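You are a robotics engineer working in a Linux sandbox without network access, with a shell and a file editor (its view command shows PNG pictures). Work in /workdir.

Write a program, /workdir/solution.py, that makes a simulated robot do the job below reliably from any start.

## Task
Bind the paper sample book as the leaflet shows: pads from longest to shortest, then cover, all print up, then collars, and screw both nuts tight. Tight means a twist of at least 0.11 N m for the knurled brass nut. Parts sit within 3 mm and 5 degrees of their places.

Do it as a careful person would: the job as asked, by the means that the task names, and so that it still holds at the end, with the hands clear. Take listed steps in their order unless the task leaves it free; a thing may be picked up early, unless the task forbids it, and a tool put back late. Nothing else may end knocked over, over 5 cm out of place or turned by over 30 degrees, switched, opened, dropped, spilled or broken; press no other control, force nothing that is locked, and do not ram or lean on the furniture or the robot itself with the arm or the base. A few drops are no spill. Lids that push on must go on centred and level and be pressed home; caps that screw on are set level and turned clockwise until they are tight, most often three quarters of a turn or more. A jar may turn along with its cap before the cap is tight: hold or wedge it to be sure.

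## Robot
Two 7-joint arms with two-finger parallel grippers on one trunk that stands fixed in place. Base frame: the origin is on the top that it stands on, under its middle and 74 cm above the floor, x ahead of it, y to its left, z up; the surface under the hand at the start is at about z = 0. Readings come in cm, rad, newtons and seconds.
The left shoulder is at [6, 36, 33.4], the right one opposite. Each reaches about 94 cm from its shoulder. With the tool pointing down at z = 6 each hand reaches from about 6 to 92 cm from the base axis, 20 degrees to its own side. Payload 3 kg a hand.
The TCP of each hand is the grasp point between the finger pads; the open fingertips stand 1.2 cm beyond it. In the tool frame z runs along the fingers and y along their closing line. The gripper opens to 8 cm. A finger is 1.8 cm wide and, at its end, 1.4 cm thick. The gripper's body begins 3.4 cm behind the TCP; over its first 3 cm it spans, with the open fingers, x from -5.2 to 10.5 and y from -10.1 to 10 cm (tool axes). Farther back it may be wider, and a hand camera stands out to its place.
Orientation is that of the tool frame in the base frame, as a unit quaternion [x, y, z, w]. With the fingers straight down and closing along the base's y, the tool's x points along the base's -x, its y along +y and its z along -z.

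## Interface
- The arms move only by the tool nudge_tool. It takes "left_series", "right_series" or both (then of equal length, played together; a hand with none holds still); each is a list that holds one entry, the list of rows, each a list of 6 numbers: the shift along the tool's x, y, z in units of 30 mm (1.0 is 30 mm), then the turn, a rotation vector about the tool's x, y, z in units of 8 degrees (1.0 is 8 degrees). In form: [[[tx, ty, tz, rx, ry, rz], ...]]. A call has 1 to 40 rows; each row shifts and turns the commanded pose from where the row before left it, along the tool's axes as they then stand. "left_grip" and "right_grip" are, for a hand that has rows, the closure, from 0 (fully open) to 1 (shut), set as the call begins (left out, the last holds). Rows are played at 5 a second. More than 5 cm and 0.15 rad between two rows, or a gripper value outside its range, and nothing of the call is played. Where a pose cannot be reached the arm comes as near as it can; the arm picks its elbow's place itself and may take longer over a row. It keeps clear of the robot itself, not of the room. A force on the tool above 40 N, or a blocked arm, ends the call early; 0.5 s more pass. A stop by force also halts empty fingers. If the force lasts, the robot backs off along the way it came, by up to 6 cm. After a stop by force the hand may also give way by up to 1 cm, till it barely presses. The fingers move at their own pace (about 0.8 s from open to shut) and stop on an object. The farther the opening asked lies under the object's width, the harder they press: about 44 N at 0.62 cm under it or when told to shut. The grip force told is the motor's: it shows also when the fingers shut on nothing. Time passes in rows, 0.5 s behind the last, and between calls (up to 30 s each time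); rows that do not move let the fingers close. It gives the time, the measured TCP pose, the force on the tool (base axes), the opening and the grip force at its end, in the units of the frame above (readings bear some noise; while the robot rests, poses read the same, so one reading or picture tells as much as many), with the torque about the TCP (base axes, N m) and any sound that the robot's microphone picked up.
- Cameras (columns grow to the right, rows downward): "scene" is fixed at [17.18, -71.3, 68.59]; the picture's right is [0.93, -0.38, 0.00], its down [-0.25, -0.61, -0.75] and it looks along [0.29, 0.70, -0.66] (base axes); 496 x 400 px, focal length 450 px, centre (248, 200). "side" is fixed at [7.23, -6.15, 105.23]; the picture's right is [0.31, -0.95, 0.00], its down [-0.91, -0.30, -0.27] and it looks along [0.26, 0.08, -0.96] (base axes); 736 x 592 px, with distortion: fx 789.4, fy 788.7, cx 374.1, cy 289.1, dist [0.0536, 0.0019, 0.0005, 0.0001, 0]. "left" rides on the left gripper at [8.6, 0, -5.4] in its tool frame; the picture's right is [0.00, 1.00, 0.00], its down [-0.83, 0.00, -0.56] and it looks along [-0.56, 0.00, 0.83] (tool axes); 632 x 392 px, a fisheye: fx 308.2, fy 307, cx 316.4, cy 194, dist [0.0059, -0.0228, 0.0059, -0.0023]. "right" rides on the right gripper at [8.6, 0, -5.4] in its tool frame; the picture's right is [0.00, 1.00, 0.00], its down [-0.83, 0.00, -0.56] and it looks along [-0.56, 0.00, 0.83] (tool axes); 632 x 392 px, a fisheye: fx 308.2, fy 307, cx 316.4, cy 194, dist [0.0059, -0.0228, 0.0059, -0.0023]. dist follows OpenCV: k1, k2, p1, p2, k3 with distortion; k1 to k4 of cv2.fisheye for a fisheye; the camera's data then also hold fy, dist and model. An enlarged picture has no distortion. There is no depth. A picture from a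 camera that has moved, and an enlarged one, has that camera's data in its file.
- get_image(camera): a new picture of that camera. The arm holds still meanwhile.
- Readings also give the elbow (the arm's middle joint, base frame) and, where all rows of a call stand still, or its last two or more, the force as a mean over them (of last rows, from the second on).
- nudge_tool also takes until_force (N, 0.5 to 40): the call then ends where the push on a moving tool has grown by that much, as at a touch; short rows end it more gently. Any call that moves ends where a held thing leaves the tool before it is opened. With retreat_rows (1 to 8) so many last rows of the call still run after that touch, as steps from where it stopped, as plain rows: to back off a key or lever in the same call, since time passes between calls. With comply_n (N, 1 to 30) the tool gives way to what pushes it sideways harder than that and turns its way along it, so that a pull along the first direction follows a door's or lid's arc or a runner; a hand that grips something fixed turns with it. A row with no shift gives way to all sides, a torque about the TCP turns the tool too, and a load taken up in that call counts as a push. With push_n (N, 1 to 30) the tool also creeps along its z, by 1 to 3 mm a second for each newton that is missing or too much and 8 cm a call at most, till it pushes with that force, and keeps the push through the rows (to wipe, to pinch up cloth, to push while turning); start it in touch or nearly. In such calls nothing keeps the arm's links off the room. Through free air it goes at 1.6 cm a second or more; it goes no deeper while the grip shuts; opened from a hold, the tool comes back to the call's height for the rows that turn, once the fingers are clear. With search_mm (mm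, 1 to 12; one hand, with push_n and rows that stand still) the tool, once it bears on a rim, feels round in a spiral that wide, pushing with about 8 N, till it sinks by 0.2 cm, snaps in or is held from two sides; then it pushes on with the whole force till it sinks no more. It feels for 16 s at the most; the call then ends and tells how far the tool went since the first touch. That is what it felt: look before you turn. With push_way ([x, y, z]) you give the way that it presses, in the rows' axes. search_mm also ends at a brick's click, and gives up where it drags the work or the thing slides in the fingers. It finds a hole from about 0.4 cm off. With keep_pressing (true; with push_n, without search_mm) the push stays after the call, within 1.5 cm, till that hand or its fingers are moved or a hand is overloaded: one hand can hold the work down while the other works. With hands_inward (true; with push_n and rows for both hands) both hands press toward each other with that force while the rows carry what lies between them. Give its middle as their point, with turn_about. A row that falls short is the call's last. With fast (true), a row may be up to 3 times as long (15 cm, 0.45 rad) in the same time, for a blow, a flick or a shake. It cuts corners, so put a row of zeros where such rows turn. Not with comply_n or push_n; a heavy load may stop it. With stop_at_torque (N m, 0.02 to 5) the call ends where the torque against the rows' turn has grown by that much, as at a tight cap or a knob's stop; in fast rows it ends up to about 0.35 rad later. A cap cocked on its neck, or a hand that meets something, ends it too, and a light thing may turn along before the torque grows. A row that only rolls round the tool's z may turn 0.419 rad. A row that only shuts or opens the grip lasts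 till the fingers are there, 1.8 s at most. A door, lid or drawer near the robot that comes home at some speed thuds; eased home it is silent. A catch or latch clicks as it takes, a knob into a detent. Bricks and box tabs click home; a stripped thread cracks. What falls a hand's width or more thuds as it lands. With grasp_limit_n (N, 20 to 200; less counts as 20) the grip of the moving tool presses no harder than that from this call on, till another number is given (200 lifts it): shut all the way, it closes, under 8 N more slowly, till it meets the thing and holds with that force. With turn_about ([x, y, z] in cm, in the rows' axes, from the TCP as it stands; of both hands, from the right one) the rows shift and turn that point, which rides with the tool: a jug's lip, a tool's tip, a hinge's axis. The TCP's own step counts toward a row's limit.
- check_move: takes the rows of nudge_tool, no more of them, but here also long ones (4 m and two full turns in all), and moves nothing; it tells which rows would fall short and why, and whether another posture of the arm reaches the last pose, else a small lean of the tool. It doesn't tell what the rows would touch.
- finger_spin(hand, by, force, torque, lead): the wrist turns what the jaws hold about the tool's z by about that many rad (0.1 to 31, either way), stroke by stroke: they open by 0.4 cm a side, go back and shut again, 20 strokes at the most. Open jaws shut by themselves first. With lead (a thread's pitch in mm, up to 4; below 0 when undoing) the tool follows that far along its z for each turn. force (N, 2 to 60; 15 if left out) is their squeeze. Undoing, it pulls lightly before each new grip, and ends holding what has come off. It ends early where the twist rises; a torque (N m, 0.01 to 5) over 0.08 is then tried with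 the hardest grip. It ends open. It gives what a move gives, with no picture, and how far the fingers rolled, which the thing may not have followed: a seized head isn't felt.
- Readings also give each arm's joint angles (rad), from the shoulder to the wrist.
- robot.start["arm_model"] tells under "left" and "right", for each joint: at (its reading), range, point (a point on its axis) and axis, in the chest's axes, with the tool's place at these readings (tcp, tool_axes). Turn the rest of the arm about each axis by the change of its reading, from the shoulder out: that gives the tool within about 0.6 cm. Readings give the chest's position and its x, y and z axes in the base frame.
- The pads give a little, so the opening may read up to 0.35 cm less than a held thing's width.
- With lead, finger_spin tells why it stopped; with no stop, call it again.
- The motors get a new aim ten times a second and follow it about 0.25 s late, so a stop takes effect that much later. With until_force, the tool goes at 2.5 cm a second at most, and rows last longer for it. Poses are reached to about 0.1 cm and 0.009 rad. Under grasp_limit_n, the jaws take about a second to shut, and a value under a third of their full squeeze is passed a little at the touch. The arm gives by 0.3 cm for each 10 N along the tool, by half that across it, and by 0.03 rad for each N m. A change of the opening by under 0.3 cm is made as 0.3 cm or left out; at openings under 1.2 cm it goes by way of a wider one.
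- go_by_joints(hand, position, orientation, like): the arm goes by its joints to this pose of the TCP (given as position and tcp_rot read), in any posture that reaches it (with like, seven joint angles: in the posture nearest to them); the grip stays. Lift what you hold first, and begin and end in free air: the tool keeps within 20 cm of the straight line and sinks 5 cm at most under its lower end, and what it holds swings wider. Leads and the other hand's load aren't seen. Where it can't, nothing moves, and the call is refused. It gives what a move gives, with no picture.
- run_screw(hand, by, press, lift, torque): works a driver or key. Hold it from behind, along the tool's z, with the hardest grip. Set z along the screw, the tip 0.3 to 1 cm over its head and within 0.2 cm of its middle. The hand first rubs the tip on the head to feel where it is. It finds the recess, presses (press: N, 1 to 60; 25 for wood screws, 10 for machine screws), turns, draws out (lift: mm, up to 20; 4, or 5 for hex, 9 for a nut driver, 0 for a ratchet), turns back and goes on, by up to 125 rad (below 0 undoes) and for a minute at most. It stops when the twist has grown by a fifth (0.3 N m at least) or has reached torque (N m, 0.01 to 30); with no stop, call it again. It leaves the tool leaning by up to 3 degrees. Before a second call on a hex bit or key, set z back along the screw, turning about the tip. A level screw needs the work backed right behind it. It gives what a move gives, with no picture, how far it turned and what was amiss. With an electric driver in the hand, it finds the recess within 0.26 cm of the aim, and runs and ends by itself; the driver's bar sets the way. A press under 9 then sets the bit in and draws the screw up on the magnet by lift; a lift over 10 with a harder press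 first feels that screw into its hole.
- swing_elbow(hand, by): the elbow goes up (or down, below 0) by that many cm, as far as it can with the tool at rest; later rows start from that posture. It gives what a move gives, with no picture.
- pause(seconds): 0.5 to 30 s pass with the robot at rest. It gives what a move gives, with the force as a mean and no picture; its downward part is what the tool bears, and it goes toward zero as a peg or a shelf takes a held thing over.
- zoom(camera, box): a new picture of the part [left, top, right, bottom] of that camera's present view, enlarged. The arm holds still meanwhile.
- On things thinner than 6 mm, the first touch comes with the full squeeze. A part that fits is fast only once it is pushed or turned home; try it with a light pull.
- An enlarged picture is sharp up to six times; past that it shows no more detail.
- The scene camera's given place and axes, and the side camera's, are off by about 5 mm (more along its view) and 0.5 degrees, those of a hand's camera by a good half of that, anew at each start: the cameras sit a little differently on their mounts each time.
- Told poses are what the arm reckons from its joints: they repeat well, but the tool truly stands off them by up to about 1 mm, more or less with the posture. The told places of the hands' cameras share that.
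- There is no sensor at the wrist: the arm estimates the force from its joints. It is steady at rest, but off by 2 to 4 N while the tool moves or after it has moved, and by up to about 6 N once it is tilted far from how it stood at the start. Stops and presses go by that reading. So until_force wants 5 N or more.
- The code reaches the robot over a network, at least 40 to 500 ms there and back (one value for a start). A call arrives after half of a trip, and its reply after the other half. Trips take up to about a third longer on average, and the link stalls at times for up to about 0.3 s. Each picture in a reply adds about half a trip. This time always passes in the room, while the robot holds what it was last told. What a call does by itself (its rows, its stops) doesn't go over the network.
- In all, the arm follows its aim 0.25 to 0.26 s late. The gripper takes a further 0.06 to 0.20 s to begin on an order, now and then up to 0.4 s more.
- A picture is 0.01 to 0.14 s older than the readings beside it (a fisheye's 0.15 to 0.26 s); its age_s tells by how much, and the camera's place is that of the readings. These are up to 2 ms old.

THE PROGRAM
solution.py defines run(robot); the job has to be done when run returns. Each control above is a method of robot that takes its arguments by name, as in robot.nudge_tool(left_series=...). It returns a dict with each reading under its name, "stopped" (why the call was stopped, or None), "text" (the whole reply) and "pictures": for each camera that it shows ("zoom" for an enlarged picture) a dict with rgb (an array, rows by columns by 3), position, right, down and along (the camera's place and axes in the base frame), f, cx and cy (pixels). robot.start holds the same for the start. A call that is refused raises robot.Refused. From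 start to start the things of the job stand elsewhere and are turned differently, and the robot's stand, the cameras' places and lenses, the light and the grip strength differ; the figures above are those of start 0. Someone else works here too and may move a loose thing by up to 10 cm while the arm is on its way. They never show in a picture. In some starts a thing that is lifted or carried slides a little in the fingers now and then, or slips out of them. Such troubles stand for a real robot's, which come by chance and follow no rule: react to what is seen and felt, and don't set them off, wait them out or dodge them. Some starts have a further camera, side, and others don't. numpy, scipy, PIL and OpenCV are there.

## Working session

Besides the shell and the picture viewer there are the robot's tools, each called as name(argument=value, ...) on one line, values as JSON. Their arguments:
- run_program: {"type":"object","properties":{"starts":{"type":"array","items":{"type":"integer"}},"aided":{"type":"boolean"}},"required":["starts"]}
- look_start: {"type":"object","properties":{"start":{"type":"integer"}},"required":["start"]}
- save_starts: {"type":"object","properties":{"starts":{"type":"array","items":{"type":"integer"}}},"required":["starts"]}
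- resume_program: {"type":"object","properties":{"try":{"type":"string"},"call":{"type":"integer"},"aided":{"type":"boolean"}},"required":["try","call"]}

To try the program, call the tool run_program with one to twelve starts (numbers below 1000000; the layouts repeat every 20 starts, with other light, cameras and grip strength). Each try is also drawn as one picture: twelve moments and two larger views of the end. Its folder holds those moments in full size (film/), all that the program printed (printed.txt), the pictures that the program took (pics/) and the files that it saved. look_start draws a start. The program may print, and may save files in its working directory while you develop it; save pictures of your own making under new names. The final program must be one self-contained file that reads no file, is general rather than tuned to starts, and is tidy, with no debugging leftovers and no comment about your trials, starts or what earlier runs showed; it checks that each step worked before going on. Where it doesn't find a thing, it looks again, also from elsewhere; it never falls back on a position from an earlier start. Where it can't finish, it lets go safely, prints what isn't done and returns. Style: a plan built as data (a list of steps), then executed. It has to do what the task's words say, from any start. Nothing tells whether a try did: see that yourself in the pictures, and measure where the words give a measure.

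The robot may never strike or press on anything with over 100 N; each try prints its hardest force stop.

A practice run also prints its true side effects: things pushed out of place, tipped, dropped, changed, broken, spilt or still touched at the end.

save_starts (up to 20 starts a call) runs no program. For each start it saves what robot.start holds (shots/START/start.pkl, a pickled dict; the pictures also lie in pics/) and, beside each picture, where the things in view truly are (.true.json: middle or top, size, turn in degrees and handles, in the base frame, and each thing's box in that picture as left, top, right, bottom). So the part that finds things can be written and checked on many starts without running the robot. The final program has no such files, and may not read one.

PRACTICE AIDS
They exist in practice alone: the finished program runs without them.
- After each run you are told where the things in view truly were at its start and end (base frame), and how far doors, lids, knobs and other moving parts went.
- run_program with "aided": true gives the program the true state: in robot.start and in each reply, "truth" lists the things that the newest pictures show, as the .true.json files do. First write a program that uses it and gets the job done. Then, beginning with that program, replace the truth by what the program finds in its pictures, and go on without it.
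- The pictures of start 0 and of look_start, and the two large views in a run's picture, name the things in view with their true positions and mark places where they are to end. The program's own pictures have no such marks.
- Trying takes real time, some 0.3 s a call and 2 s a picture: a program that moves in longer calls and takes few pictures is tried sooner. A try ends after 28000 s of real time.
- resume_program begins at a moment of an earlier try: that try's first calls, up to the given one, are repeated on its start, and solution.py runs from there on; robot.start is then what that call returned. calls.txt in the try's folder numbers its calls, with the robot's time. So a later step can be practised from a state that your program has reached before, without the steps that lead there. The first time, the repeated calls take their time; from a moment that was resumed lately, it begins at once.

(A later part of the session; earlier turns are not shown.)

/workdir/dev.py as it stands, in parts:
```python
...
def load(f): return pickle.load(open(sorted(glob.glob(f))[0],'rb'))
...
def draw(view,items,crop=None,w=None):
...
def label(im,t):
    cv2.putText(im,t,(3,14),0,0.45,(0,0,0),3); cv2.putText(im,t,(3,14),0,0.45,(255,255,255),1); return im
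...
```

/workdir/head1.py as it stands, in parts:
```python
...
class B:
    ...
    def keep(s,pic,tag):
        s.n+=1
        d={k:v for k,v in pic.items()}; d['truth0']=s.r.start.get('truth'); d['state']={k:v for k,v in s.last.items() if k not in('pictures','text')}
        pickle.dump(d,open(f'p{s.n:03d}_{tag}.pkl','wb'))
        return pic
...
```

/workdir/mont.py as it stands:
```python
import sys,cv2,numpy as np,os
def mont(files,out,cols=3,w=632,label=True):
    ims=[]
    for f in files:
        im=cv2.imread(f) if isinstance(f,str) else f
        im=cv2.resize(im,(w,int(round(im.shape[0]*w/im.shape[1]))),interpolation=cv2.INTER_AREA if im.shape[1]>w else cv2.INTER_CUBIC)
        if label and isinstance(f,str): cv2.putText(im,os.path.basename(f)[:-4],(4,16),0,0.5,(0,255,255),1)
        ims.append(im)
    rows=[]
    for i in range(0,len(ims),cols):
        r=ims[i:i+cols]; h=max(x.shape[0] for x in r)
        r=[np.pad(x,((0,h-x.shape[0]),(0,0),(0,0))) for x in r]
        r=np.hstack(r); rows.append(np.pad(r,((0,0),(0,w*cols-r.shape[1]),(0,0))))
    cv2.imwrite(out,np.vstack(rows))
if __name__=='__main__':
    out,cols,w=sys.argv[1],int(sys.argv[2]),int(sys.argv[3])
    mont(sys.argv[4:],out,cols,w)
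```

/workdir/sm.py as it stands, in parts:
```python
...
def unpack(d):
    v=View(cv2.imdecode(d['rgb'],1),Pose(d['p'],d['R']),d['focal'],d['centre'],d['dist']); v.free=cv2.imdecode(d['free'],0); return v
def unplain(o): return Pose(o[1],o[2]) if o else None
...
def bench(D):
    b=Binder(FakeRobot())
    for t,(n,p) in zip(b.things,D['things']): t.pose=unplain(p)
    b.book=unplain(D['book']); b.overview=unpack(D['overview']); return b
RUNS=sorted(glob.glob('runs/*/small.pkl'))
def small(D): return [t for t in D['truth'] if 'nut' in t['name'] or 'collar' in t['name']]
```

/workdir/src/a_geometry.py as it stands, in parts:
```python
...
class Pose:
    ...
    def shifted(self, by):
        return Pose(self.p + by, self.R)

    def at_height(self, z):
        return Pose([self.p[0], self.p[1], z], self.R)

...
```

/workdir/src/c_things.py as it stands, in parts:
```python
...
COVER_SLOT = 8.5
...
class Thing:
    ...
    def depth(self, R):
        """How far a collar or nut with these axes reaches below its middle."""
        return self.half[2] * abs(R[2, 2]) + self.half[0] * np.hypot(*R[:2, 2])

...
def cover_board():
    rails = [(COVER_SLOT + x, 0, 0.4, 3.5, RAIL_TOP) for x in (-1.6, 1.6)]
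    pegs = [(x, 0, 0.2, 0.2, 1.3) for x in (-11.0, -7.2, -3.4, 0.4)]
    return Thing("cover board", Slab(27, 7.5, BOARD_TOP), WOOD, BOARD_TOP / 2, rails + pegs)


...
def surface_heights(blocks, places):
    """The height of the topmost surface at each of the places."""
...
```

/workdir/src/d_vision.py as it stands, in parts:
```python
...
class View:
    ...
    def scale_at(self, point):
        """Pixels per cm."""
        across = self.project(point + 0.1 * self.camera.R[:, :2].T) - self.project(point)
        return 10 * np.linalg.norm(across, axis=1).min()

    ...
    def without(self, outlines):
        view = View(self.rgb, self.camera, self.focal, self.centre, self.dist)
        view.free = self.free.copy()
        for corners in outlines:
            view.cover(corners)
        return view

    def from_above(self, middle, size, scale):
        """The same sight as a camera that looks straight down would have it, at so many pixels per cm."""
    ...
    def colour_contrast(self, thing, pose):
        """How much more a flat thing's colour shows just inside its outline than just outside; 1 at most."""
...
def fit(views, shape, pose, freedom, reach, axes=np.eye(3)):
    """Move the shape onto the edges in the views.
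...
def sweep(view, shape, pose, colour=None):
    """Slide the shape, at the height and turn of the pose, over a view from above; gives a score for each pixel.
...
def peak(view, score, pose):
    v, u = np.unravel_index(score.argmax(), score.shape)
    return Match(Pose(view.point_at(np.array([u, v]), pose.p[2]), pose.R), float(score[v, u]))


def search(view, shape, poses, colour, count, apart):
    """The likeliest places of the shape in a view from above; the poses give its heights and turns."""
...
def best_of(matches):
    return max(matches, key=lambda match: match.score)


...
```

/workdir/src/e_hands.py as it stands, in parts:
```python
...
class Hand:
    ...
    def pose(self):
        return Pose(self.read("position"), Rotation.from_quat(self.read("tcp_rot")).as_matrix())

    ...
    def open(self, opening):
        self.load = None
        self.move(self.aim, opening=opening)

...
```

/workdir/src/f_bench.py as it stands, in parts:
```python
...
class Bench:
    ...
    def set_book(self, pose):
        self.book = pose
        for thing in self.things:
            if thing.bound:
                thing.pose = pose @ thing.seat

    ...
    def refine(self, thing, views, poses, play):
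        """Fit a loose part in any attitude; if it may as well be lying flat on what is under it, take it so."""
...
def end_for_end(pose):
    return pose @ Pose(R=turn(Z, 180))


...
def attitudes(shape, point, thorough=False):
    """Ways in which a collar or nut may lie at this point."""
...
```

```bash
cd /workdir && sed -n 270,500p src/g_job.py; cat sm.py; cat dev.py; cat ls.sh
```

```text
    def pass_shoulder(self):
        """A hole's rim catches where the thread meets the shank, so ease the load past it with a slight sway."""
        hand, thing = self.left, self.left.load
        for _ in range(4):
            drop = self.load_height() + THREAD_LENGTH + 0.3
            rows = np.arange(1, 33)
            hand.play([hand.aim.shifted(0.13 * np.sin(row * np.pi / 4) * self.book.R[:, 0] - drop * row / 32 * Z)
                       for row in rows])
            self.check_load(hand)
            if self.load_height() < -THREAD_LENGTH - 0.15:
                return
            hand.settle(self.over_seat(thing, hand.hold, -ENTRY_DEPTH), hand.hold @ thing.mouth)
        raise Setback(f"the {thing.name} sticks on the posts")

    def slide_on(self):
        """Thread the sheet or collar that the left hand holds, let go of it at its seat and see that it lies there."""
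        hand, thing = self.left, self.left.load
        self.enter(ENTRY_DEPTH)
        self.pass_shoulder()
        release = hand.aim.at_height(self.release_pose(thing, hand.hold).p[2])
        if hand.feel(release, step=0.25, force=8) > 0.6:
            raise Setback(f"the {thing.name} does not slide down the posts")
        self.let_go_and_check()

    def let_go_and_check(self):
        hand, thing = self.left, self.left.load
        hand.open(2 * thing.half[1] + (0.8 if thing.is_round else 1.6))
        thing.pose = self.book @ thing.seat
        raised = hand.aim.shifted(APPROACH * Z)
        hand.move(raised, raised, step=0.8)
        view = hand.look(thing.pose.p + box_corners((1.5, 1.5, 1)) if thing.is_round else None)
        freedom = (0.1, 0.1, 0.5, 1, 1, FIXED) if thing.is_round else LOOSE
        match = identify([view], thing.shape, [thing.pose], freedom, play=0.8, good=0.6)
        thing.pose = match.pose
        if match.score < 0.4 or not self.confirm_seated(thing):
            raise Setback(f"the {thing.name} did not settle in its place")

    def confirm_seated(self, thing):
        off = self.book.inverse @ thing.pose @ thing.mouth - thing.seat @ thing.mouth
        level_enough = (thing.lean(thing.pose.R) < 12 if thing.is_round else
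                        thing.pose.tilt < 3 and abs(wrap(thing.pose.yaw - self.book.yaw)) < 5)
        thing.bound = bool(np.hypot(*off[:2]) < 0.5 and abs(off[2]) < 0.25 and level_enough)
        self.set_book(self.book)
        return thing.bound

    def add_sheet(self, index):
        thing = self.sheets[index]
        for _ in range(3):
            self.survey()
            self.find_sheet(thing)
            if self.confirm_seated(thing):
                return
            grasps = sheet_grasps(thing, (0, 0.7, -0.7, 1.4, -1.4), [180])
            grasp = self.choose_grasp(self.left, thing, grasps, self.seat_places)
            if grasp:
                self.pick_up(self.left, thing, grasp)
                self.slide_on()
                return
            reach = thing.half[0] - 1
            self.rearrange(thing, list(sheet_grasps(thing, np.linspace(-reach, reach, int(reach) * 2 + 1), [180, 0])))
        raise Setback(f"the {thing.name} cannot be taken the right way round")

    def fetch(self, part):
        """Get a collar or nut upright into the left hand. False if it turns out to be in its place already."""
        for _ in range(4):
            self.survey()
            self.find_small_part(part)
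            if self.confirm_seated(part):
                return False
            if part.lean(part.pose.R) < 8:
                part.pose = Pose(part.pose.p)
                grasp = self.choose_grasp(self.left, part, upright_grasps(part), self.seat_places)
                if grasp:
                    self.pick_up(self.left, part, grasp)
                    return True
            self.rearrange(part, list(righting_grasps(part)))
        raise Setback(f"the {part.name} cannot be stood upright")

    def add_collar(self, index):
        if self.fetch(self.collars[index]):
            self.slide_on()

    def add_nut(self, index):
        if self.fetch(self.nuts[index]):
            self.enter(NUT_SLIP_ON + 0.05)
            self.let_go_and_check()

    def astride_book(self):
        """The right hand's pose with a finger on either side of the book's far end, well away from the nuts."""
        height = self.book.p[2] - TIP_HEIGHT + MAT_TOP + 0.25 + finger_drop(-25)
        return Pose(self.book @ (-17.6 * X), pointing_down(self.book.yaw, -25)).at_height(height)

    def steady_book(self):
        """Set the right hand astride the book, so that it cannot turn along with a nut."""
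        hand = self.right
        if np.linalg.norm(hand.aim.p - self.astride_book().p) < 1.5:
            return
        self.survey()
        self.stand_over(self.left, self.book.p, (2, 0, 4), self.book.yaw - 90)
        self.travel(hand, self.astride_book().shifted(5 * Z), opening=FULL_OPENING)
        self.locate_posts(self.left)
        hand.settle(self.astride_book().shifted(2.5 * Z), tolerance=0.15)
        if hand.feel(hand.aim.shifted(-2.5 * Z)) > 0.3:
            raise Setback("the right hand landed on the book")

    def around_nut(self, index, yaw):
        """The left hand's pose for turning a nut; within the stroke its fingers miss the other one."""
        middle = self.book @ self.collars[index].seat.p + (COLLAR.half[2] + NUT.half[2]) * Z
        return Pose(middle + 0.85 * Z, pointing_down(self.book.yaw - 90 + yaw))

    def hover_over_nut(self, index, yaw):
        self.travel(self.left, self.around_nut(index, yaw).shifted(APPROACH * Z), opening=NUT_CLEAR)

    def gap_under_nut(self, index):
        """Look at a nut from two sides; gives how far it is off its collar, below 0 once it squeezes the pads."""
        hand, nut, views = self.left, self.nuts[index], []
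        for yaw in (-STROKE, STROKE):
            self.hover_over_nut(index, yaw)
            self.locate_posts(hand)
            views.append(hand.look(nut.pose.p + box_corners((1.5, 1.5, 1))))
        match = identify(views, NUT, [nut.pose], (0.3, 0.3, 0.4, 2, 2, FIXED), play=0.8, good=0.7)
        if match.score < 0.5:
            raise Setback("the nut is not to be seen on its post")
        nut.seat = nut.seat.at_height(match.pose.p[2] - self.book.p[2])
        return (nut.seat @ nut.mouth - self.collars[index].seat.p)[2] - COLLAR.half[2]

    def reach_for_nut(self, index):
        hand = self.left
        self.hover_over_nut(index, STROKE)
        self.locate_posts(hand)
        tool = self.around_nut(index, STROKE)
        hand.settle(tool.shifted(2.2 * Z))
        if hand.feel(hand.aim.shifted(-2.2 * Z), step=0.25) > 0.3:
            raise Setback("the fingers landed on a nut")

    def leave_nut(self):
        self.left.move(self.left.aim.shifted(APPROACH * Z), step=1.2)

    def run_nut_down(self, index):
        """Spin a nut down onto its collar, with a grip so light that it slips once the nut is snug."""
        hand, nut = self.left, self.nuts[index]
        advance = THREAD_PITCH * 2 * STROKE / 360
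        self.steady_book()
        for _ in range(4):
            gap = self.gap_under_nut(index)
            if gap < 0.06:
                return
            self.reach_for_nut(index)
            for _ in range(round((gap + STACK_GIVE) / advance)):
                hand.roll(2 * STROKE, NUT_LIGHT_GRIP)
                hand.roll(-2 * STROKE, NUT_CLEAR)
                nut.seat = nut.seat.shifted(-advance * Z)
            self.leave_nut()
        raise Setback("the nut does not go down")

    def try_twist(self):
        """Give the nut a short, hard twist. The torque that goes as the fingers open is what it stood."""
        hand = self.left
        hand.roll(TRIAL_TURN, NUT_HARD_GRIP)
        twisting = hand.read("moment")[2]
        hand.open(NUT_CLEAR)
        return twisting - hand.read("moment")[2]

    def tighten_nut(self, index):
        """Turn the nut with the hardest grip until it has twice stood the twist asked for, and one stroke more."""
        hand, twists = self.left, []
        self.steady_book()
        self.hover_over_nut(index, STROKE)
        self.right.close(20)
        if abs(self.right.opening - SHEET_WIDTH) > 0.4:
            raise Setback("the right hand has no hold of the book")
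        self.reach_for_nut(index)
        for _ in range(12):
            hand.roll(2 * STROKE - 3 * TRIAL_TURN, NUT_HARD_GRIP)
            hand.open(NUT_CLEAR)
            if sum(twist >= TIGHT + TWIST_MARGIN for twist in twists) >= 2:
                self.right.open(FULL_OPENING)
                self.leave_nut()
                print(f"The {POST_NAMES[index]} nut stood a twist of {max(twists):.2f} N m.")
                self.nuts[index].seat = self.nuts[index].seat.shifted(-STACK_GIVE * Z)
                return
            twists += [self.try_twist() for _ in range(3)]
            hand.roll(-2 * STROKE, NUT_CLEAR)
        raise Setback("the nut does not come tight")

    def withdraw(self):
        self.clear_hands()
        self.park(self.right)
        self.park(self.left)

    def carry_out(self, step):
        for attempt in range(ATTEMPTS):
            try:
                if attempt:
                    self.clear_hands()
                step.action(self, *step.arguments)
                return True
            except Setback as setback:
                print(f"{step.title}: {setback}")
        return False


# -------------------------------------------------------------------------------------- plan

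Step = namedtuple("Step", "title action arguments")

ATTEMPTS = 6
SHEET_NAMES = [name for name, _, _ in PADS] + ["cover"]
POST_NAMES = ["first", "second"]
PLAN = [
    Step("find the parts", Binder.get_bearings, ()),
    *[Step(f"put on the {name}", Binder.add_sheet, (i,)) for i, name in enumerate(SHEET_NAMES)],
    *[Step(f"put on the {name} collar", Binder.add_collar, (i,)) for i, name in enumerate(POST_NAMES)],
    *[Step(f"put on the {name} nut", Binder.add_nut, (i,)) for i, name in enumerate(POST_NAMES)],
    *[Step(f"run the {name} nut down", Binder.run_nut_down, (i,)) for i, name in enumerate(POST_NAMES)],
    *[Step(f"tighten the {name} nut", Binder.tighten_nut, (i,)) for i, name in enumerate(POST_NAMES)],
    Step("take the hands away", Binder.withdraw, ()),
]


def run(robot):
    binder = Binder(robot)
    for index, step in enumerate(PLAN):
        if not binder.carry_out(step):
            binder.carry_out(PLAN[-1])
            print("Not done:", "; ".join(step.title for step in PLAN[index:]))
            return
    print("The book is bound and both nuts are tight.")
from dev import *
def unpack(d):
    v=View(cv2.imdecode(d['rgb'],1),Pose(d['p'],d['R']),d['focal'],d['centre'],d['dist']); v.free=cv2.imdecode(d['free'],0); return v
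def unplain(o): return Pose(o[1],o[2]) if o else None
class FakeRobot:
    Refused=Exception
    def __init__(s): s.start=load('shots/*/start.pkl')
def bench(D):
    b=Binder(FakeRobot())
    for t,(n,p) in zip(b.things,D['things']): t.pose=unplain(p)
    b.book=unplain(D['book']); b.overview=unpack(D['overview']); return b
RUNS=sorted(glob.glob('runs/*/small.pkl'))
def small(D): return [t for t in D['truth'] if 'nut' in t['name'] or 'collar' in t['name']]
import glob,pickle,time,sys,os
_src=''.join(open(f).read() for f in sorted(glob.glob('/workdir/src/[a-y]_*.py')))
exec(compile(_src,'src','exec'))
from mont import mont
np.set_printoptions(precision=3,suppress=True,linewidth=200)
def load(f): return pickle.load(open(sorted(glob.glob(f))[0],'rb'))
def mkview(c,mount=None):
    cam=Pose(c['position'],Rotation.from_matrix(np.column_stack([c['right'],c['down'],c['along']])).as_matrix())
    if mount is not None: cam=cam@mount
    v=View(c['rgb'],cam,np.array([c['f'],c.get('fy',c['f'])]),np.array([c['cx'],c['cy']])-0.5,c.get('dist'))
    if c.get('dist') is not None: v.free[c['rgb'].max(axis=2)<6]=0
    return v
def draw(view,items,crop=None,w=None):
    im=view.rgb[...,::-1].copy(); k=1
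    allp=[]
    if crop is not None:
        pts=np.vstack([view.project(p@s.visible_edges(p.inverse@view.camera.p)[:,:3]) for s,p in items])
        c=(pts.min(0)+pts.max(0))/2; h=np.ptp(pts,axis=0).max()/2*crop+2; k=(w or 400)/(2*h)
        M=np.array([[k,0,-k*(c[0]-h)],[0,k,-k*(c[1]-h)]]); im=cv2.warpAffine(im,M,((w or 400),)*2,flags=cv2.INTER_CUBIC)
    else: M=np.array([[1,0,0],[0,1,0.]])
    for (s,p),col in zip(items,itertools.cycle([(255,0,255),(255,255,0),(0,255,255),(0,0,255)])):
        for u in view.drawn(s,p)[1]:
            q=M@np.r_[u,1]; cv2.circle(im,(int(q[0]*16),int(q[1]*16)),14,col,-1,cv2.LINE_AA,4)
    return im
def label(im,t):
    cv2.putText(im,t,(3,14),0,0.45,(0,0,0),3); cv2.putText(im,t,(3,14),0,0.45,(255,255,255),1); return im
def tr(c,n): return [t for t in c['truth0'] if n in t['name']]
#!/bin/bash
# compact log view: ls.sh run [pattern]
grep -E "${2:-STEP|SETBACK|REFUSED|STOP|END|Trace|Error}" /workdir/runs/$1*/log.txt -h | sed 's/ *$//' | cut -c1-${3:-170}
```

```bash
cd /workdir && cat > t20.py <<'EOF'
from sm import *
for f in RUNS:
    D=pickle.load(open(f,'rb'))
    print(f, len(D['tiles']), len(D['close']))
    for t in small(D): print('   ',t['name'],t['centre'],t['tilt'],t['yaw'])
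    print('   tiles',[(np.round(t[0],1).tolist(),t[1]) for t in D['tiles']][:4])
EOF
python3 t20.py; ls exp; cat exp/small*.py 2>/dev/null | head -40
```

```text
runs/032_start41/small.pkl 8 4
    steel collar [49.3, 14.6, 0.4] 0 -59.0
    steel collar [40.5, 0.5, 1.2] 0 -143.0
    knurled brass nut [38.8, -6.1, 0.7] 0 23.0
    knurled brass nut [49.9, -13.2, 0.7] 0 -116.0
   tiles [([43.8, -11.4, 0.7], (1, 0, 16)), ([43.8, -2.4, 0.7], (1, 0, 16)), ([43.8, -11.4, 0.7], (-5, 0, 9)), ([43.8, -2.4, 0.7], (-5, 0, 9))]
runs/032_start42/small.pkl 8 4
    steel collar [40.1, -5.1, 0.7] 90 -91.0
    steel collar [42.8, -8.5, 1.2] 0 -74.0
    knurled brass nut [48.1, -3.8, 1.5] 0 -80.0
    knurled brass nut [42.0, 2.9, 1.5] 0 -87.0
   tiles [([44.6, -11.2, 0.7], (1, 0, 16)), ([44.6, -2.2, 0.7], (1, 0, 16)), ([44.6, -11.2, 0.7], (-5, 0, 9)), ([44.6, -2.2, 0.7], (-5, 0, 9))]
runs/032_start43/small.pkl 8 4
    steel collar [39.7, 2.6, 0.7] 90 87.0
    steel collar [49.0, -12.7, 0.4] 0 134.0
    knurled brass nut [49.0, -4.4, 0.7] 0 35.0
    knurled brass nut [38.3, -3.2, 0.7] 0 -31.0
   tiles [([44.1, -21.2, 0.7], (1, 0, 16)), ([44.1, -12.2, 0.7], (1, 0, 16)), ([44.1, -21.2, 0.7], (-5, 0, 9)), ([44.1, -12.2, 0.7], (-5, 0, 9))]
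runs/032_start44/small.pkl 8 4
    steel collar [39.2, -7.0, 0.4] 0 12.0
    steel collar [41.9, 12.3, 0.4] 0 -18.0
    knurled brass nut [41.3, -11.5, 1.5] 0 -43.0
    knurled brass nut [49.3, -17.0, 0.7] 0 -2.0
   tiles [([44.0, -16.5, 0.7], (1, 0, 16)), ([44.0, -7.5, 0.7], (1, 0, 16)), ([44.0, -16.5, 0.7], (-5, 0, 9)), ([44.0, -7.5, 0.7], (-5, 0, 9))]
runs/032_start45/small.pkl 8 4
    steel collar [46.9, -9.3, 1.2] 0 -62.0
    steel collar [41.1, -5.0, 1.2] 0 -103.0
    knurled brass nut [40.8, -17.9, 0.7] 0 9.0
    knurled brass nut [47.9, -17.6, 0.7] 0 100.0
   tiles [([44.5, -16.0, 0.7], (1, 0, 16)), ([44.5, -7.0, 0.7], (1, 0, 16)), ([44.5, -16.0, 0.7], (-5, 0, 9)), ([44.5, -7.0, 0.7], (-5, 0, 9))]
runs/032_start46/small.pkl 8 4
    steel collar [39.2, -7.9, 0.4] 0 150.0
    steel collar [49.5, 13.6, 0.4] 0 -99.0
    knurled brass nut [49.5, 19.5, 0.7] 0 167.0
    knurled brass nut [38.9, 2.9, 0.7] 0 19.0
   tiles [([43.8, -16.2, 0.7], (1, 0, 16)), ([43.8, -7.2, 0.7], (1, 0, 16)), ([43.8, -16.2, 0.7], (-5, 0, 9)), ([43.8, -7.2, 0.7], (-5, 0, 9))]
runs/032_start50/small.pkl 8 4
    steel collar [41.1, -12.5, 0.4] 0 -54.0
    steel collar [47.3, -1.8, 1.2] 0 77.0
    knurled brass nut [49.8, 10.9, 0.7] 0 92.0
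    knurled brass nut [48.9, -13.0, 0.9] 90 -146.0
   tiles [([44.2, -11.5, 0.7], (1, 0, 16)), ([44.2, -2.5, 0.7], (1, 0, 16)), ([44.2, -11.5, 0.7], (-5, 0, 9)), ([44.2, -2.5, 0.7], (-5, 0, 9))]
runs/032_start52/small.pkl 8 4
    steel collar [43.8, 17.0, 0.4] 0 70.0
    steel collar [49.7, 16.1, 0.4] 0 -142.0
    knurled brass nut [38.9, -6.5, 0.7] 0 -7.0
    knurled brass nut [49.3, 2.7, 0.9] 90 -86.0
   tiles [([44.0, -21.4, 0.7], (1, 0, 16)), ([44.0, -12.4, 0.7], (1, 0, 16)), ([44.0, -21.4, 0.7], (-5, 0, 9)), ([44.0, -12.4, 0.7], (-5, 0, 9))]
runs/032_start54/small.pkl 8 4
    steel collar [49.5, 2.8, 0.4] 0 -174.0
    steel collar [39.7, -0.2, 0.8] 47 72.0
    knurled brass nut [39.2, -6.2, 0.7] 0 -18.0
    knurled brass nut [49.1, -6.2, 0.7] 0 131.0
   tiles [([43.8, -11.3, 0.7], (1, 0, 16)), ([43.8, -2.3, 0.7], (1, 0, 16)), ([43.8, -11.3, 0.7], (-5, 0, 9)), ([43.8, -2.3, 0.7], (-5, 0, 9))]
runs/032_start57/small.pkl 8 4
    steel collar [42.0, -12.1, 0.8] 48 -154.0
    steel collar [38.4, -13.1, 0.4] 0 39.0
    knurled brass nut [40.4, 3.7, 1.5] 0 45.0
    knurled brass nut [49.4, 15.8, 0.7] 0 157.0
   tiles [([43.7, -11.5, 0.7], (1, 0, 16)), ([43.7, -2.5, 0.7], (1, 0, 16)), ([43.7, -11.5, 0.7], (-5, 0, 9)), ([43.7, -2.5, 0.7], (-5, 0, 9))]
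runs/032_start58/small.pkl 8 4
    steel collar [41.7, -1.7, 1.2] 0 47.0
    steel collar [39.6, -5.6, 0.8] 41 -109.0
    knurled brass nut [48.8, -2.4, 0.7] 0 133.0
    knurled brass nut [46.2, -15.1, 1.5] 0 -54.0
   tiles [([43.6, -16.5, 0.7], (1, 0, 16)), ([43.6, -7.5, 0.7], (1, 0, 16)), ([43.6, -16.5, 0.7], (-5, 0, 9)), ([43.6, -7.5, 0.7], (-5, 0, 9))]
runs/032_start59/small.pkl 8 4
    steel collar [39.5, -4.0, 0.4] 0 79.0
    steel collar [49.4, -1.9, 0.4] 0 -123.0
    knurled brass nut [38.4, -11.2, 0.9] 90 82.0
    knurled brass nut [49.2, -17.8, 0.7] 0 -65.0
   tiles [([43.7, -16.3, 0.7], (1, 0, 16)), ([43.7, -7.3, 0.7], (1, 0, 16)), ([43.7, -16.3, 0.7], (-5, 0, 9)), ([43.7, -7.3, 0.7], (-5, 0, 9))]
e1.py
e2.py
e3.py
e4.py
e5.py
```

```bash
cd /workdir && cat > t21.py <<'EOF'
from sm import *
D=pickle.load(open('runs/032_start54/small.pkl','rb'))
ims=[]
for t in D['tiles']:
    v=unpack(t[2]); im=v.rgb[...,::-1].copy(); print(im.shape, v.scale_at(t[0]))
    ims.append(cv2.resize(im,(480,int(480*im.shape[0]/im.shape[1]))))
h=max(i.shape[0] for i in ims)
ims=[np.pad(i,((0,h-i.shape[0]),(0,0),(0,0))) for i in ims]
cv2.imwrite('o.png',np.vstack([np.hstack([ims[5],ims[4],ims[1],ims[0]]),np.hstack([ims[7],ims[6],ims[3],ims[2]])]))
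EOF
python3 t21.py
```

```text
(632, 632, 3) 31.366783241312532
(632, 632, 3) 31.824704394071546
(632, 632, 3) 37.78086045827308
(632, 632, 3) 38.23771439219399
(632, 632, 3) 37.951884992365876
(632, 632, 3) 38.36911754204834
(632, 632, 3) 31.439978716219343
(632, 632, 3) 31.781643236092236
```

View /workdir/o.png

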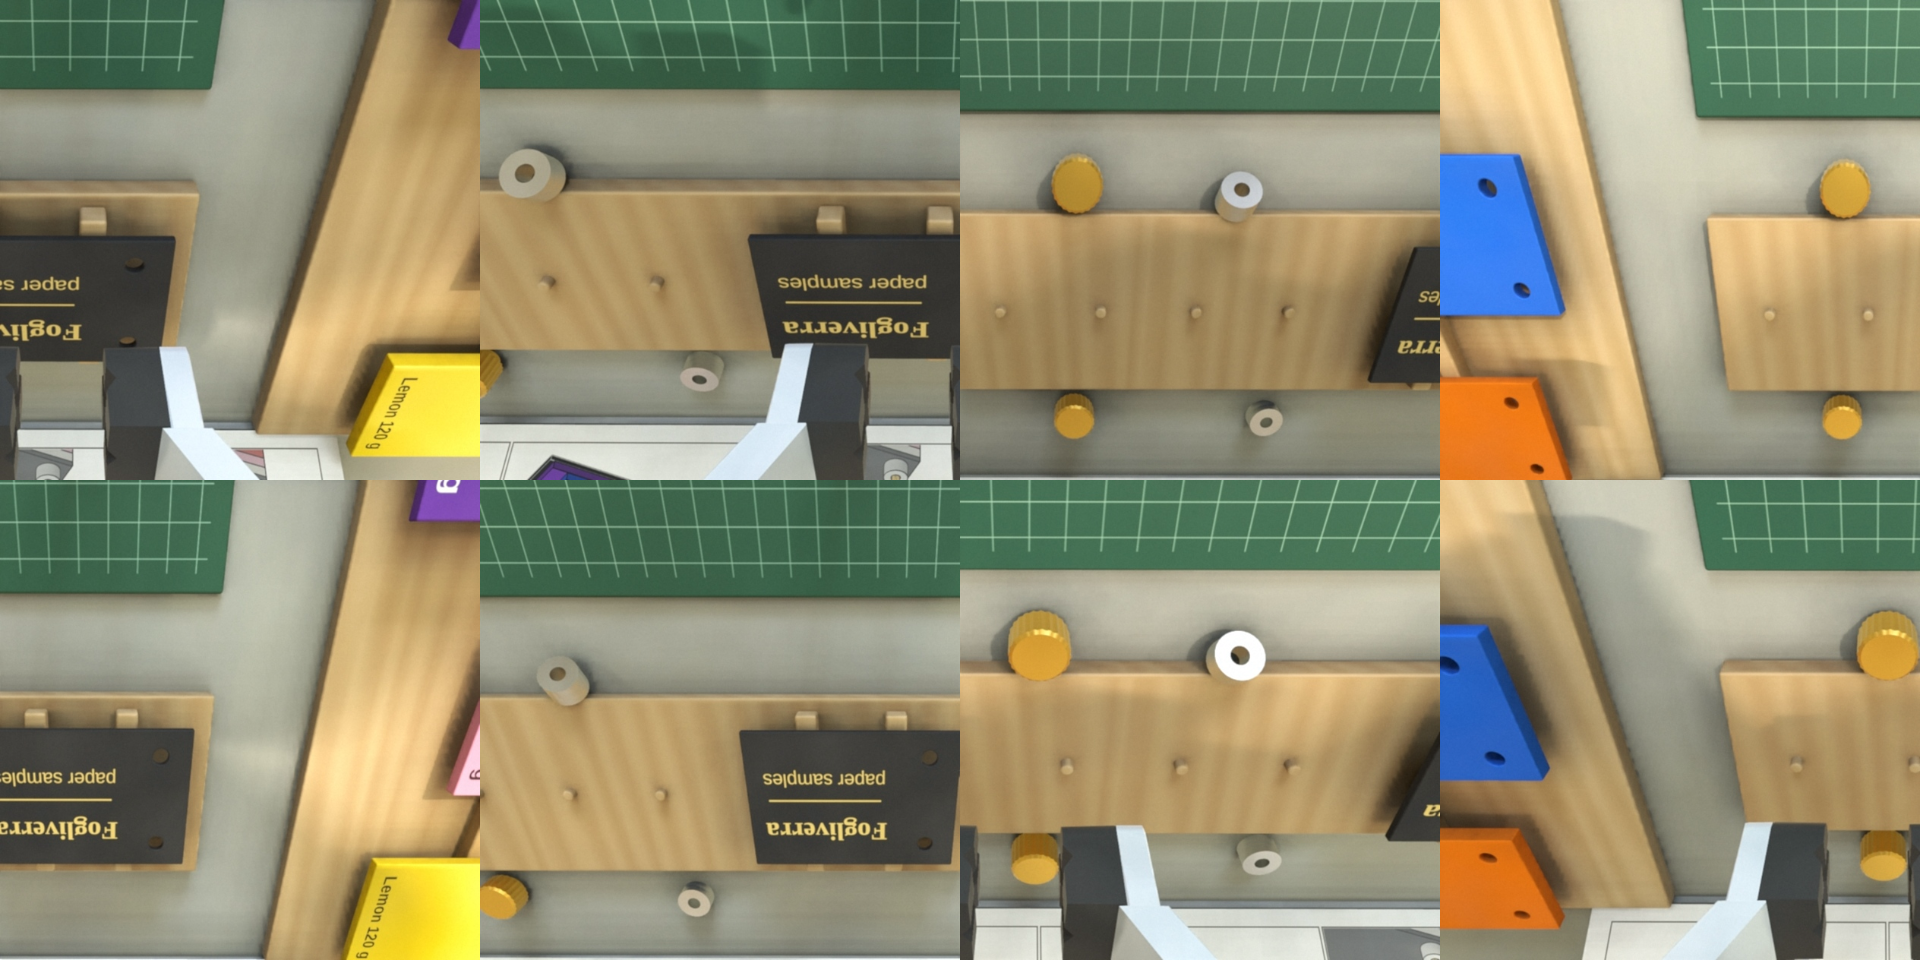

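```bash
cd /workdir && cat > t22.py <<'EOF'
from sm import *
import multiprocessing as mp
def prep(D):
    b=bench(D)
    for t in b.things: t.pose=None
    b.leaflet.pose=unplain(dict((n,p) for n,p in D['things'])['leaflet'])
    book=b.book; b.book=None
    for t in b.sheets: t.pose=b.spot(t)
    cover=b.sheets[-1].pose.at_height(b.cover_board.height)
    b.cover_board.pose=max((pose@Pose(-COVER_SLOT*X) for pose in (cover,end_for_end(cover))),key=lambda pose:b.overview.colour_contrast(b.cover_board,pose))
    for s in b.supports: s.pose=b.spot(s,hidden_by=b.sheets+b.supports,good=0.45)
    b.set_book(book); return b
def resting(b,part,view,pose):
    blocks=b.blocks(b.leaflet,*b.collars,*b.nuts)
    ray=(pose.p-view.camera.p)/(pose.p-view.camera.p)[2]
    for ground in {0,*(round(k.pose.p[2]+k.half[2],1) for k in blocks)}:
        there=pose.shifted(ray*(ground+part.depth(pose.R)-pose.p[2]))
        if np.abs(surface_heights(blocks,there.p+1.5*part.grid)-ground).min()<0.1: yield there
def one(f):
    cv2.setNumThreads(1)
    D=pickle.load(open(f,'rb')); b=prep(D); t0=time.time()
    T={}
    for tile,spot,v in D['tiles']: T.setdefault(tuple(np.round(tile,2)),[]).append(unpack(v).without(t.pose@t.corners for t in (b.leaflet,*b.sheets)))
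    S=[]
    for tile,views in T.items():
        tile=np.array(tile)
        for view in views:
            patch=view.from_above(tile,(20,12),18)
            for part in (b.collars[0],b.nuts[0]):
                for start in search(patch,part.shape,attitudes(part.shape,tile),part.colour,count=4,apart=1.3):
                    ms=[fit(views,part.shape,p,(0.3,0.3,0.2,10,10,10),0.25) for p in resting(b,part,view,start.pose)]
                    if ms: S.append((part.name,best_of(ms),start.score))
    out=[f+' %.0fs'%(time.time()-t0)]
    for name in ('collar','nut'):
        L=sorted([s for s in S if s[0]==name],key=lambda s:-s[1].score); keep=[]
        for s in L:
            if all(np.linalg.norm(s[1].pose.p-k[1].pose.p)>1.4 for k in keep): keep.append(s)
        line=''
        for s in keep[:5]:
            t=min(small(D),key=lambda t:np.linalg.norm(s[1].pose.p-t['centre'])); d=np.linalg.norm(s[1].pose.p-t['centre'])
            line+=' | %s %.2f/%.2f T%.0f'%(('OK(%.1f,T%d)'%(d,t['tilt']) if name in t['name'] else 'other') if d<1 else 'no%s'%np.round(s[1].pose.p,0),s[1].score,s[2],s[1].pose.tilt)
        out.append('  '+name+line)
    return '\n'.join(out)
if __name__=='__main__':
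    with mp.Pool(2) as p:
        for r in p.imap(one,RUNS): print(r,flush=True)
EOF
time python3 t22.py
```

```text
runs/032_start41/small.pkl 12s
  collar | OK(0.1,T0) 0.92/0.81 T0 | OK(0.1,T0) 0.90/0.80 T0 | no[39. -5.  1.] 0.36/0.43 T85 | no[41.  8.  1.] 0.31/0.32 T51 | no[39. -8.  0.] 0.29/0.47 T55
  nut | OK(0.1,T0) 0.77/1.06 T1 | OK(0.0,T0) 0.68/0.87 T2 | no[48. 14.  3.] 0.49/0.58 T172 | no[32. 10.  8.] 0.45/0.21 T73 | no[35. 13.  1.] 0.36/0.22 T90
runs/032_start42/small.pkl 12s
  collar | OK(0.1,T0) 0.90/0.88 T0 | OK(0.1,T90) 0.88/0.51 T90 | other 0.40/0.35 T48 | other 0.32/0.40 T6 | no[42.  2.  2.] 0.31/0.39 T44
  nut | OK(0.1,T0) 0.80/0.60 T1 | OK(0.0,T0) 0.70/1.03 T1 | no[47. 14.  3.] 0.38/0.21 T92 | other 0.35/0.31 T10 | no[35. 14.  1.] 0.34/0.21 T84
runs/032_start43/small.pkl 12s
  collar | OK(0.0,T0) 0.90/0.87 T1 | OK(0.2,T90) 0.81/0.39 T90 | no[ 41. -11.   1.] 0.39/0.42 T70 | no[48. -4.  1.] 0.33/0.41 T12 | no[ 42. -16.   3.] 0.32/0.37 T47
  nut | OK(0.1,T0) 0.72/1.05 T0 | OK(0.1,T0) 0.62/0.61 T0 | other 0.48/0.62 T164 | no[35.  2.  2.] 0.41/0.21 T89 | no[ 36. -11.   1.] 0.37/0.27 T91
runs/032_start44/small.pkl 11s
  collar | OK(0.1,T0) 0.90/0.81 T0 | OK(0.0,T0) 0.86/0.85 T1 | other 0.35/0.38 T42 | no[39. -9.  1.] 0.31/0.37 T55 | no[42. -9.  2.] 0.24/0.46 T51
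  nut | OK(0.0,T0) 0.65/1.06 T1 | no[43. -9.  2.] 0.44/1.02 T1 | no[35.  1.  1.] 0.38/0.20 T88 | no[35. -1.  1.] 0.38/0.24 T89 | no[35.  9.  1.] 0.36/0.23 T89
runs/032_start45/small.pkl 12s
  collar | OK(0.1,T0) 0.91/0.87 T0 | OK(0.1,T0) 0.85/0.84 T1 | no[42.  4.  0.] 0.48/0.32 T97 | no[42. 10.  1.] 0.38/0.38 T84 | other 0.34/0.37 T43
  nut | OK(0.2,T0) 0.75/0.98 T0 | OK(0.2,T0) 0.75/1.09 T1 | other 0.38/0.40 T167 | other 0.37/0.30 T7 | no[47. 10.  2.] 0.34/0.21 T79
runs/032_start46/small.pkl 13s
  collar | OK(0.2,T0) 0.86/0.77 T0 | OK(0.1,T0) 0.73/0.73 T1 | no[ 37. -20.   2.] 0.36/0.38 T105 | no[48. 13.  2.] 0.34/0.36 T39 | no[41. -6.  1.] 0.33/0.40 T76
  nut | OK(0.1,T0) 0.71/0.92 T0 | no[35. 12.  1.] 0.38/0.23 T89 | no[35.  3.  1.] 0.37/0.26 T89 | no[36. -6.  1.] 0.36/0.28 T92 | other 0.34/0.54 T171
runs/032_start50/small.pkl 12s
  collar | OK(0.1,T0) 0.88/0.77 T1 | OK(0.1,T0) 0.84/0.80 T1 | other 0.42/0.35 T39 | no[48. 12.  2.] 0.40/0.44 T88 | no[48. 10.  3.] 0.30/0.37 T88
  nut | OK(0.1,T0) 0.74/0.79 T1 | OK(0.2,T90) 0.56/0.60 T90 | no[36.  7.  1.] 0.37/0.22 T89 | no[35. 14.  1.] 0.36/0.24 T89 | other 0.35/0.55 T167
runs/032_start52/small.pkl 12s
  collar | no[49.  4.  1.] 0.41/0.48 T89 | no[48.  2.  1.] 0.39/0.44 T43 | no[ 41. -11.   1.] 0.38/0.43 T76 | no[39. -8.  1.] 0.34/0.44 T42 | no[ 46. -22.   2.] 0.32/0.34 T40
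  nut | OK(0.0,T0) 0.73/0.90 T1 | OK(0.2,T90) 0.55/0.83 T3 | no[ 34. -22.   1.] 0.35/0.16 T13 | no[35.  2.  1.] 0.34/0.21 T89 | no[ 36. -11.   1.] 0.34/0.29 T91
runs/032_start54/small.pkl 11s
  collar | OK(0.1,T0) 0.77/0.72 T1 | OK(0.1,T47) 0.67/0.65 T46 | no[48. -7.  1.] 0.48/0.44 T91 | no[34.  1.  1.] 0.46/0.29 T111 | no[39. -5.  1.] 0.35/0.50 T89
  nut | OK(0.0,T0) 0.70/0.90 T0 | OK(0.1,T0) 0.62/0.85 T1 | no[32. 12.  9.] 0.49/0.22 T72 | other 0.45/0.41 T12 | no[35.  3.  1.] 0.37/0.20 T91
runs/032_start57/small.pkl 11s
  collar | OK(0.2,T48) 0.89/0.73 T48 | OK(0.2,T0) 0.87/0.76 T1 | no[36. 10.  1.] 0.53/0.28 T91 | no[50. 16.  0.] 0.43/0.42 T18 | no[41.  3.  1.] 0.41/0.39 T51
  nut | OK(0.0,T0) 0.74/1.02 T1 | OK(0.1,T0) 0.71/1.05 T1 | no[35.  6.  1.] 0.35/0.24 T90 | no[35.  3.  1.] 0.35/0.24 T90 | other 0.35/0.50 T9
runs/032_start58/small.pkl 12s
  collar | OK(0.2,T0) 0.96/0.79 T0 | OK(0.1,T41) 0.86/0.65 T41 | no[41. 10.  1.] 0.46/0.30 T79 | no[47. -3.  2.] 0.45/0.39 T39 | no[48. -4.  1.] 0.37/0.44 T40
  nut | OK(0.1,T0) 0.66/0.97 T3 | OK(0.1,T0) 0.65/0.91 T1 | other 0.39/0.44 T7 | other 0.37/0.53 T167 | no[32.  6.  8.] 0.37/0.20 T79
runs/032_start59/small.pkl 12s
  collar | OK(0.3,T0) 0.95/0.70 T0 | OK(0.3,T0) 0.94/0.77 T0 | other 0.52/0.47 T49 | no[ 37. -10.   1.] 0.32/0.50 T87 | no[48.  0.  1.] 0.30/0.37 T40
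  nut | OK(0.2,T0) 0.69/0.61 T1 | OK(0.4,T90) 0.48/0.76 T15 | no[35.  6.  1.] 0.41/0.20 T89 | other 0.41/0.54 T165 | no[35.  2.  1.] 0.33/0.22 T13
real	3m32.727s
user	6m56.241s
sys	0m3.650s
```

```bash
cd /workdir && cat > t23.py <<'EOF'
from t22 import *
rng=np.random.default_rng(0)
def one(f):
    cv2.setNumThreads(1)
    D=pickle.load(open(f,'rb')); b=prep(D); out=[f]; ims=[]
    for t,vs in D['close']:
        t0=time.time()
        views=[unpack(v) for v in vs]; line='  %s T%d '%(t['name'][-6:],t['tilt'])
        mid=np.array(t['centre'])+rng.normal(0,0.15,3)
        for part in (b.collars[0],b.nuts[0]):
            ms=[]
            for view in views:
                patch=view.from_above(mid,(5,5),24)
                poses=attitudes(part.shape,mid,thorough=True)
                starts=sorted((peak(patch,sweep(patch,part.shape,p,part.colour),p) for p in poses),key=lambda m:-m.score)[:6]
                ms+=[fit(views,part.shape,p,(0.3,0.3,0.3,12,12,12),0.25) for s in starts for p in resting(b,part,view,s.pose)]
            m=best_of(ms)
            line+=' | %s %.2f T%.0f d%s'%(part.name,m.score,m.pose.tilt,np.round(m.pose.p-t['centre'],2))
            if part.name in t['name']:
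                m0=b.refine(part,views,[Pose(mid),*attitudes(part.shape,mid,thorough=True)],play=1.2); line+=' (old %.2f T%.0f)'%(m0.score,m0.pose.tilt)
                ims+=[label(draw(v,[(part.shape,m.pose)],crop=1.5,w=240),'%s %.2f'%(f[-12:-10],m.score)) for v in views]
        out.append(line+' %.1fs'%(time.time()-t0))
    return '\n'.join(out),np.hstack(ims)
if __name__=='__main__':
    with mp.Pool(2) as p:
        R=p.map(one,RUNS)
    for r in R: print(r[0])
    cv2.imwrite('o.png',np.vstack([r[1] for r in R[6:]])); cv2.imwrite('o2.png',np.vstack([r[1] for r in R[:6]]))
EOF
time python3 t23.py
```

```text
runs/032_start41/small.pkl
  collar T0  | collar 0.97 T0 d[-0.05 -0.    0.01] (old 0.97 T0) | nut 0.37 T39 d[-0.6   0.12  0.44] 4.0s
  collar T0  | collar 0.95 T0 d[ 0.01  0.01 -0.04] (old 0.94 T0) | nut 0.54 T48 d[ 0.53  0.08 -0.62] 3.3s
  ss nut T0  | collar 0.44 T53 d[0.06 1.71 0.46] | nut 0.84 T1 d[-0.04  0.01  0.02] (old 0.84 T0) 2.8s
  ss nut T0  | collar 0.46 T20 d[-0.25 -0.18 -0.07] | nut 0.85 T1 d[-0.03 -0.07  0.02] (old 0.83 T0) 2.7s
runs/032_start42/small.pkl
  collar T90  | collar 0.90 T90 d[-0.07 -0.    0.01] (old 0.91 T90) | nut 0.47 T17 d[-0.05 -0.15 -0.3 ] 3.5s
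  collar T0  | collar 0.81 T1 d[-0.01  0.04 -0.09] (old 0.79 T0) | nut 0.39 T40 d[-0.39  0.1   0.28] 2.7s
  ss nut T0  | collar 0.45 T58 d[0.03 1.69 0.16] | nut 0.88 T1 d[-0.    0.01  0.02] (old 0.87 T0) 3.2s
  ss nut T0  | collar 0.47 T24 d[-0.5   0.19 -0.02] | nut 0.84 T0 d[-0.02 -0.02 -0.  ] (old 0.82 T0) 2.9s
runs/032_start43/small.pkl
  collar T90  | collar 0.71 T88 d[ 0.02 -0.03 -0.1 ] (old 0.71 T88) | nut 0.39 T34 d[-0.06  0.14 -0.16] 3.4s
  collar T0  | collar 0.71 T2 d[-0.01  0.   -0.05] (old 0.69 T0) | nut 0.36 T38 d[-0.36  0.04  0.33] 3.4s
  ss nut T0  | collar 0.51 T52 d[-1.12  0.16  0.65] | nut 0.63 T4 d[ 0.01 -0.06  0.  ] (old 0.68 T0) 4.0s
  ss nut T0  | collar 0.40 T51 d[ 0.99 -1.4  -0.17] | nut 0.69 T3 d[ 0.   -0.02 -0.02] (old 0.65 T0) 4.1s
runs/032_start44/small.pkl
  collar T0  | collar 0.86 T1 d[-0.05  0.01  0.02] (old 0.85 T0) | nut 0.46 T35 d[-0.2  -0.21  0.35] 3.5s
  collar T0  | collar 0.98 T0 d[-0.03 -0.01 -0.02] (old 0.98 T0) | nut 0.40 T179 d[-1.04 -0.55  1.11] 2.9s
  ss nut T0  | collar 0.53 T33 d[1.09 2.26 0.14] | nut 0.77 T6 d[1.34 2.64 0.1 ] (old 0.31 T0) 3.6s
  ss nut T0  | collar 0.41 T57 d[-1.74 -0.23  0.01] | nut 0.85 T1 d[-0.05 -0.03 -0.04] (old 0.84 T0) 3.3s
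runs/032_start45/small.pkl
  collar T0  | collar 0.92 T1 d[ 0.11 -0.05 -0.04] (old 0.91 T0) | nut 0.52 T38 d[ 0.35  0.11 -0.44] 3.2s
  collar T0  | collar 0.96 T0 d[ 0.03 -0.12  0.04] (old 0.96 T0) | nut 0.47 T42 d[ 0.37 -0.21 -0.35] 3.1s
  ss nut T0  | collar 0.52 T16 d[-0.28 -0.13  0.05] | nut 0.88 T0 d[-0.02 -0.09  0.05] (old 0.88 T0) 2.7s
  ss nut T0  | collar 0.50 T17 d[-0.35 -0.17  0.13] | nut 0.90 T1 d[-0.06 -0.13  0.11] (old 0.90 T0) 2.9s
runs/032_start46/small.pkl
  collar T0  | collar 0.95 T0 d[-0.03  0.06 -0.02] (old 0.95 T0) | nut 0.43 T40 d[-0.22  0.18  0.21] 2.7s
  collar T0  | collar 0.97 T0 d[ 0.05  0.08 -0.06] (old 0.97 T0) | nut 0.35 T176 d[-0.93 -0.42  1.01] 4.9s
  ss nut T0  | collar 0.44 T63 d[-1.41 -1.64  0.12] | nut 0.88 T0 d[-0.06  0.06  0.01] (old 0.86 T0) 4.0s
  ss nut T0  | collar 0.50 T47 d[ 0.43 -1.53  0.5 ] | nut 0.86 T0 d[-0.    0.06  0.01] (old 0.86 T0) 2.7s
runs/032_start50/small.pkl
  collar T0  | collar 0.94 T1 d[ 0.02 -0.01  0.03] (old 0.94 T0) | nut 0.46 T40 d[-0.14  0.12  0.16] 2.9s
  collar T0  | collar 0.96 T1 d[ 0.02 -0.02  0.  ] (old 0.96 T0) | nut 0.49 T31 d[ 0.41  0.01 -0.56] 3.1s
  ss nut T0  | collar 0.39 T39 d[0.41 0.01 0.16] | nut 0.89 T0 d[-0.01 -0.06  0.11] (old 0.88 T0) 4.2s
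  ss nut T90  | collar 0.50 T25 d[-0.37 -0.27 -0.01] | nut 0.84 T90 d[ 0.02  0.01 -0.05] (old 0.61 T27) 3.7s
runs/032_start52/small.pkl
  collar T0  | collar 0.87 T0 d[-0.05 -0.02 -0.  ] (old 0.86 T0) | nut 0.38 T176 d[-0.63 -0.29  0.46] 3.1s
  collar T0  | collar 0.96 T0 d[-0.02 -0.    0.03] (old 0.95 T0) | nut 0.37 T39 d[-0.32  0.1   0.26] 3.8s
  ss nut T0  | collar 0.54 T45 d[-0.05  1.7   0.19] | nut 0.86 T0 d[-0.04 -0.   -0.01] (old 0.85 T0) 2.7s
  ss nut T90  | collar 0.53 T71 d[-0.41  0.02  0.04] | nut 0.92 T90 d[-0.06 -0.06 -0.04] (old 0.92 T90) 4.1s
runs/032_start54/small.pkl
  collar T0  | collar 0.84 T0 d[-0.   -0.02 -0.05] (old 0.84 T0) | nut 0.41 T36 d[-0.16 -0.21  0.22] 3.6s
  collar T47  | collar 0.89 T46 d[-0.07 -0.07 -0.02] (old 0.88 T46) | nut 0.50 T35 d[ 0.03 -0.26 -0.16] 3.7s
  ss nut T0  | collar 0.47 T48 d[ 0.09 -1.69 -0.23] | nut 0.86 T0 d[-0.   -0.01 -0.02] (old 0.86 T0) 2.8s
  ss nut T0  | collar 0.43 T81 d[-0.75  1.28  0.47] | nut 0.89 T1 d[-0.   -0.04  0.03] (old 0.89 T0) 3.3s
runs/032_start57/small.pkl
  collar T48  | collar 0.93 T48 d[-0.03 -0.12  0.02] (old 0.92 T48) | nut 0.47 T40 d[ 0.09 -0.33 -0.05] 4.0s
  collar T0  | collar 0.94 T0 d[ 0.07 -0.05 -0.01] (old 0.94 T0) | nut 0.40 T35 d[-0.08 -0.21  0.24] 2.9s
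  ss nut T0  | collar 0.43 T89 d[ 0.46  1.22 -0.19] | nut 0.89 T1 d[ 0.02 -0.06  0.02] (old 0.88 T0) 3.2s
  ss nut T0  | collar 0.41 T37 d[0.2  0.08 0.35] | nut 0.87 T0 d[ 0.07 -0.05 -0.02] (old 0.85 T0) 3.1s
runs/032_start58/small.pkl
  collar T0  | collar 0.75 T1 d[ 0.07 -0.03 -0.06] (old 0.73 T0) | nut 0.35 T43 d[-0.24  0.08  0.26] 4.0s
  collar T41  | collar 0.93 T40 d[-0.06  0.01 -0.04] (old 0.92 T40) | nut 0.51 T36 d[ 0.02 -0.2  -0.15] 4.4s
  ss nut T0  | collar 0.44 T37 d[0.36 0.02 0.17] | nut 0.77 T0 d[-0.01 -0.01  0.03] (old 0.76 T0) 3.6s
  ss nut T0  | collar 0.50 T18 d[-0.29 -0.17  0.  ] | nut 0.88 T1 d[-0.02 -0.01 -0.04] (old 0.87 T0) 3.9s
runs/032_start59/small.pkl
  collar T0  | collar 0.86 T1 d[-0.12 -0.01 -0.02] (old 0.85 T0) | nut 0.44 T38 d[-0.16 -0.27  0.11] 2.9s
  collar T0  | collar 0.97 T0 d[-0.09 -0.04 -0.07] (old 0.97 T0) | nut 0.43 T36 d[-0.2  -0.21  0.14] 3.7s
  ss nut T90  | collar 0.52 T46 d[ 0.7   1.56 -0.35] | nut 0.89 T90 d[-0.15 -0.03 -0.02] (old 0.89 T90) 4.0s
  ss nut T0  | collar 0.39 T51 d[-2.01  0.28  0.22] | nut 0.83 T1 d[-0.16  0.03  0.08] (old 0.82 T0) 3.1s
real	3m44.048s
user	7m13.174s
sys	0m3.526s
```

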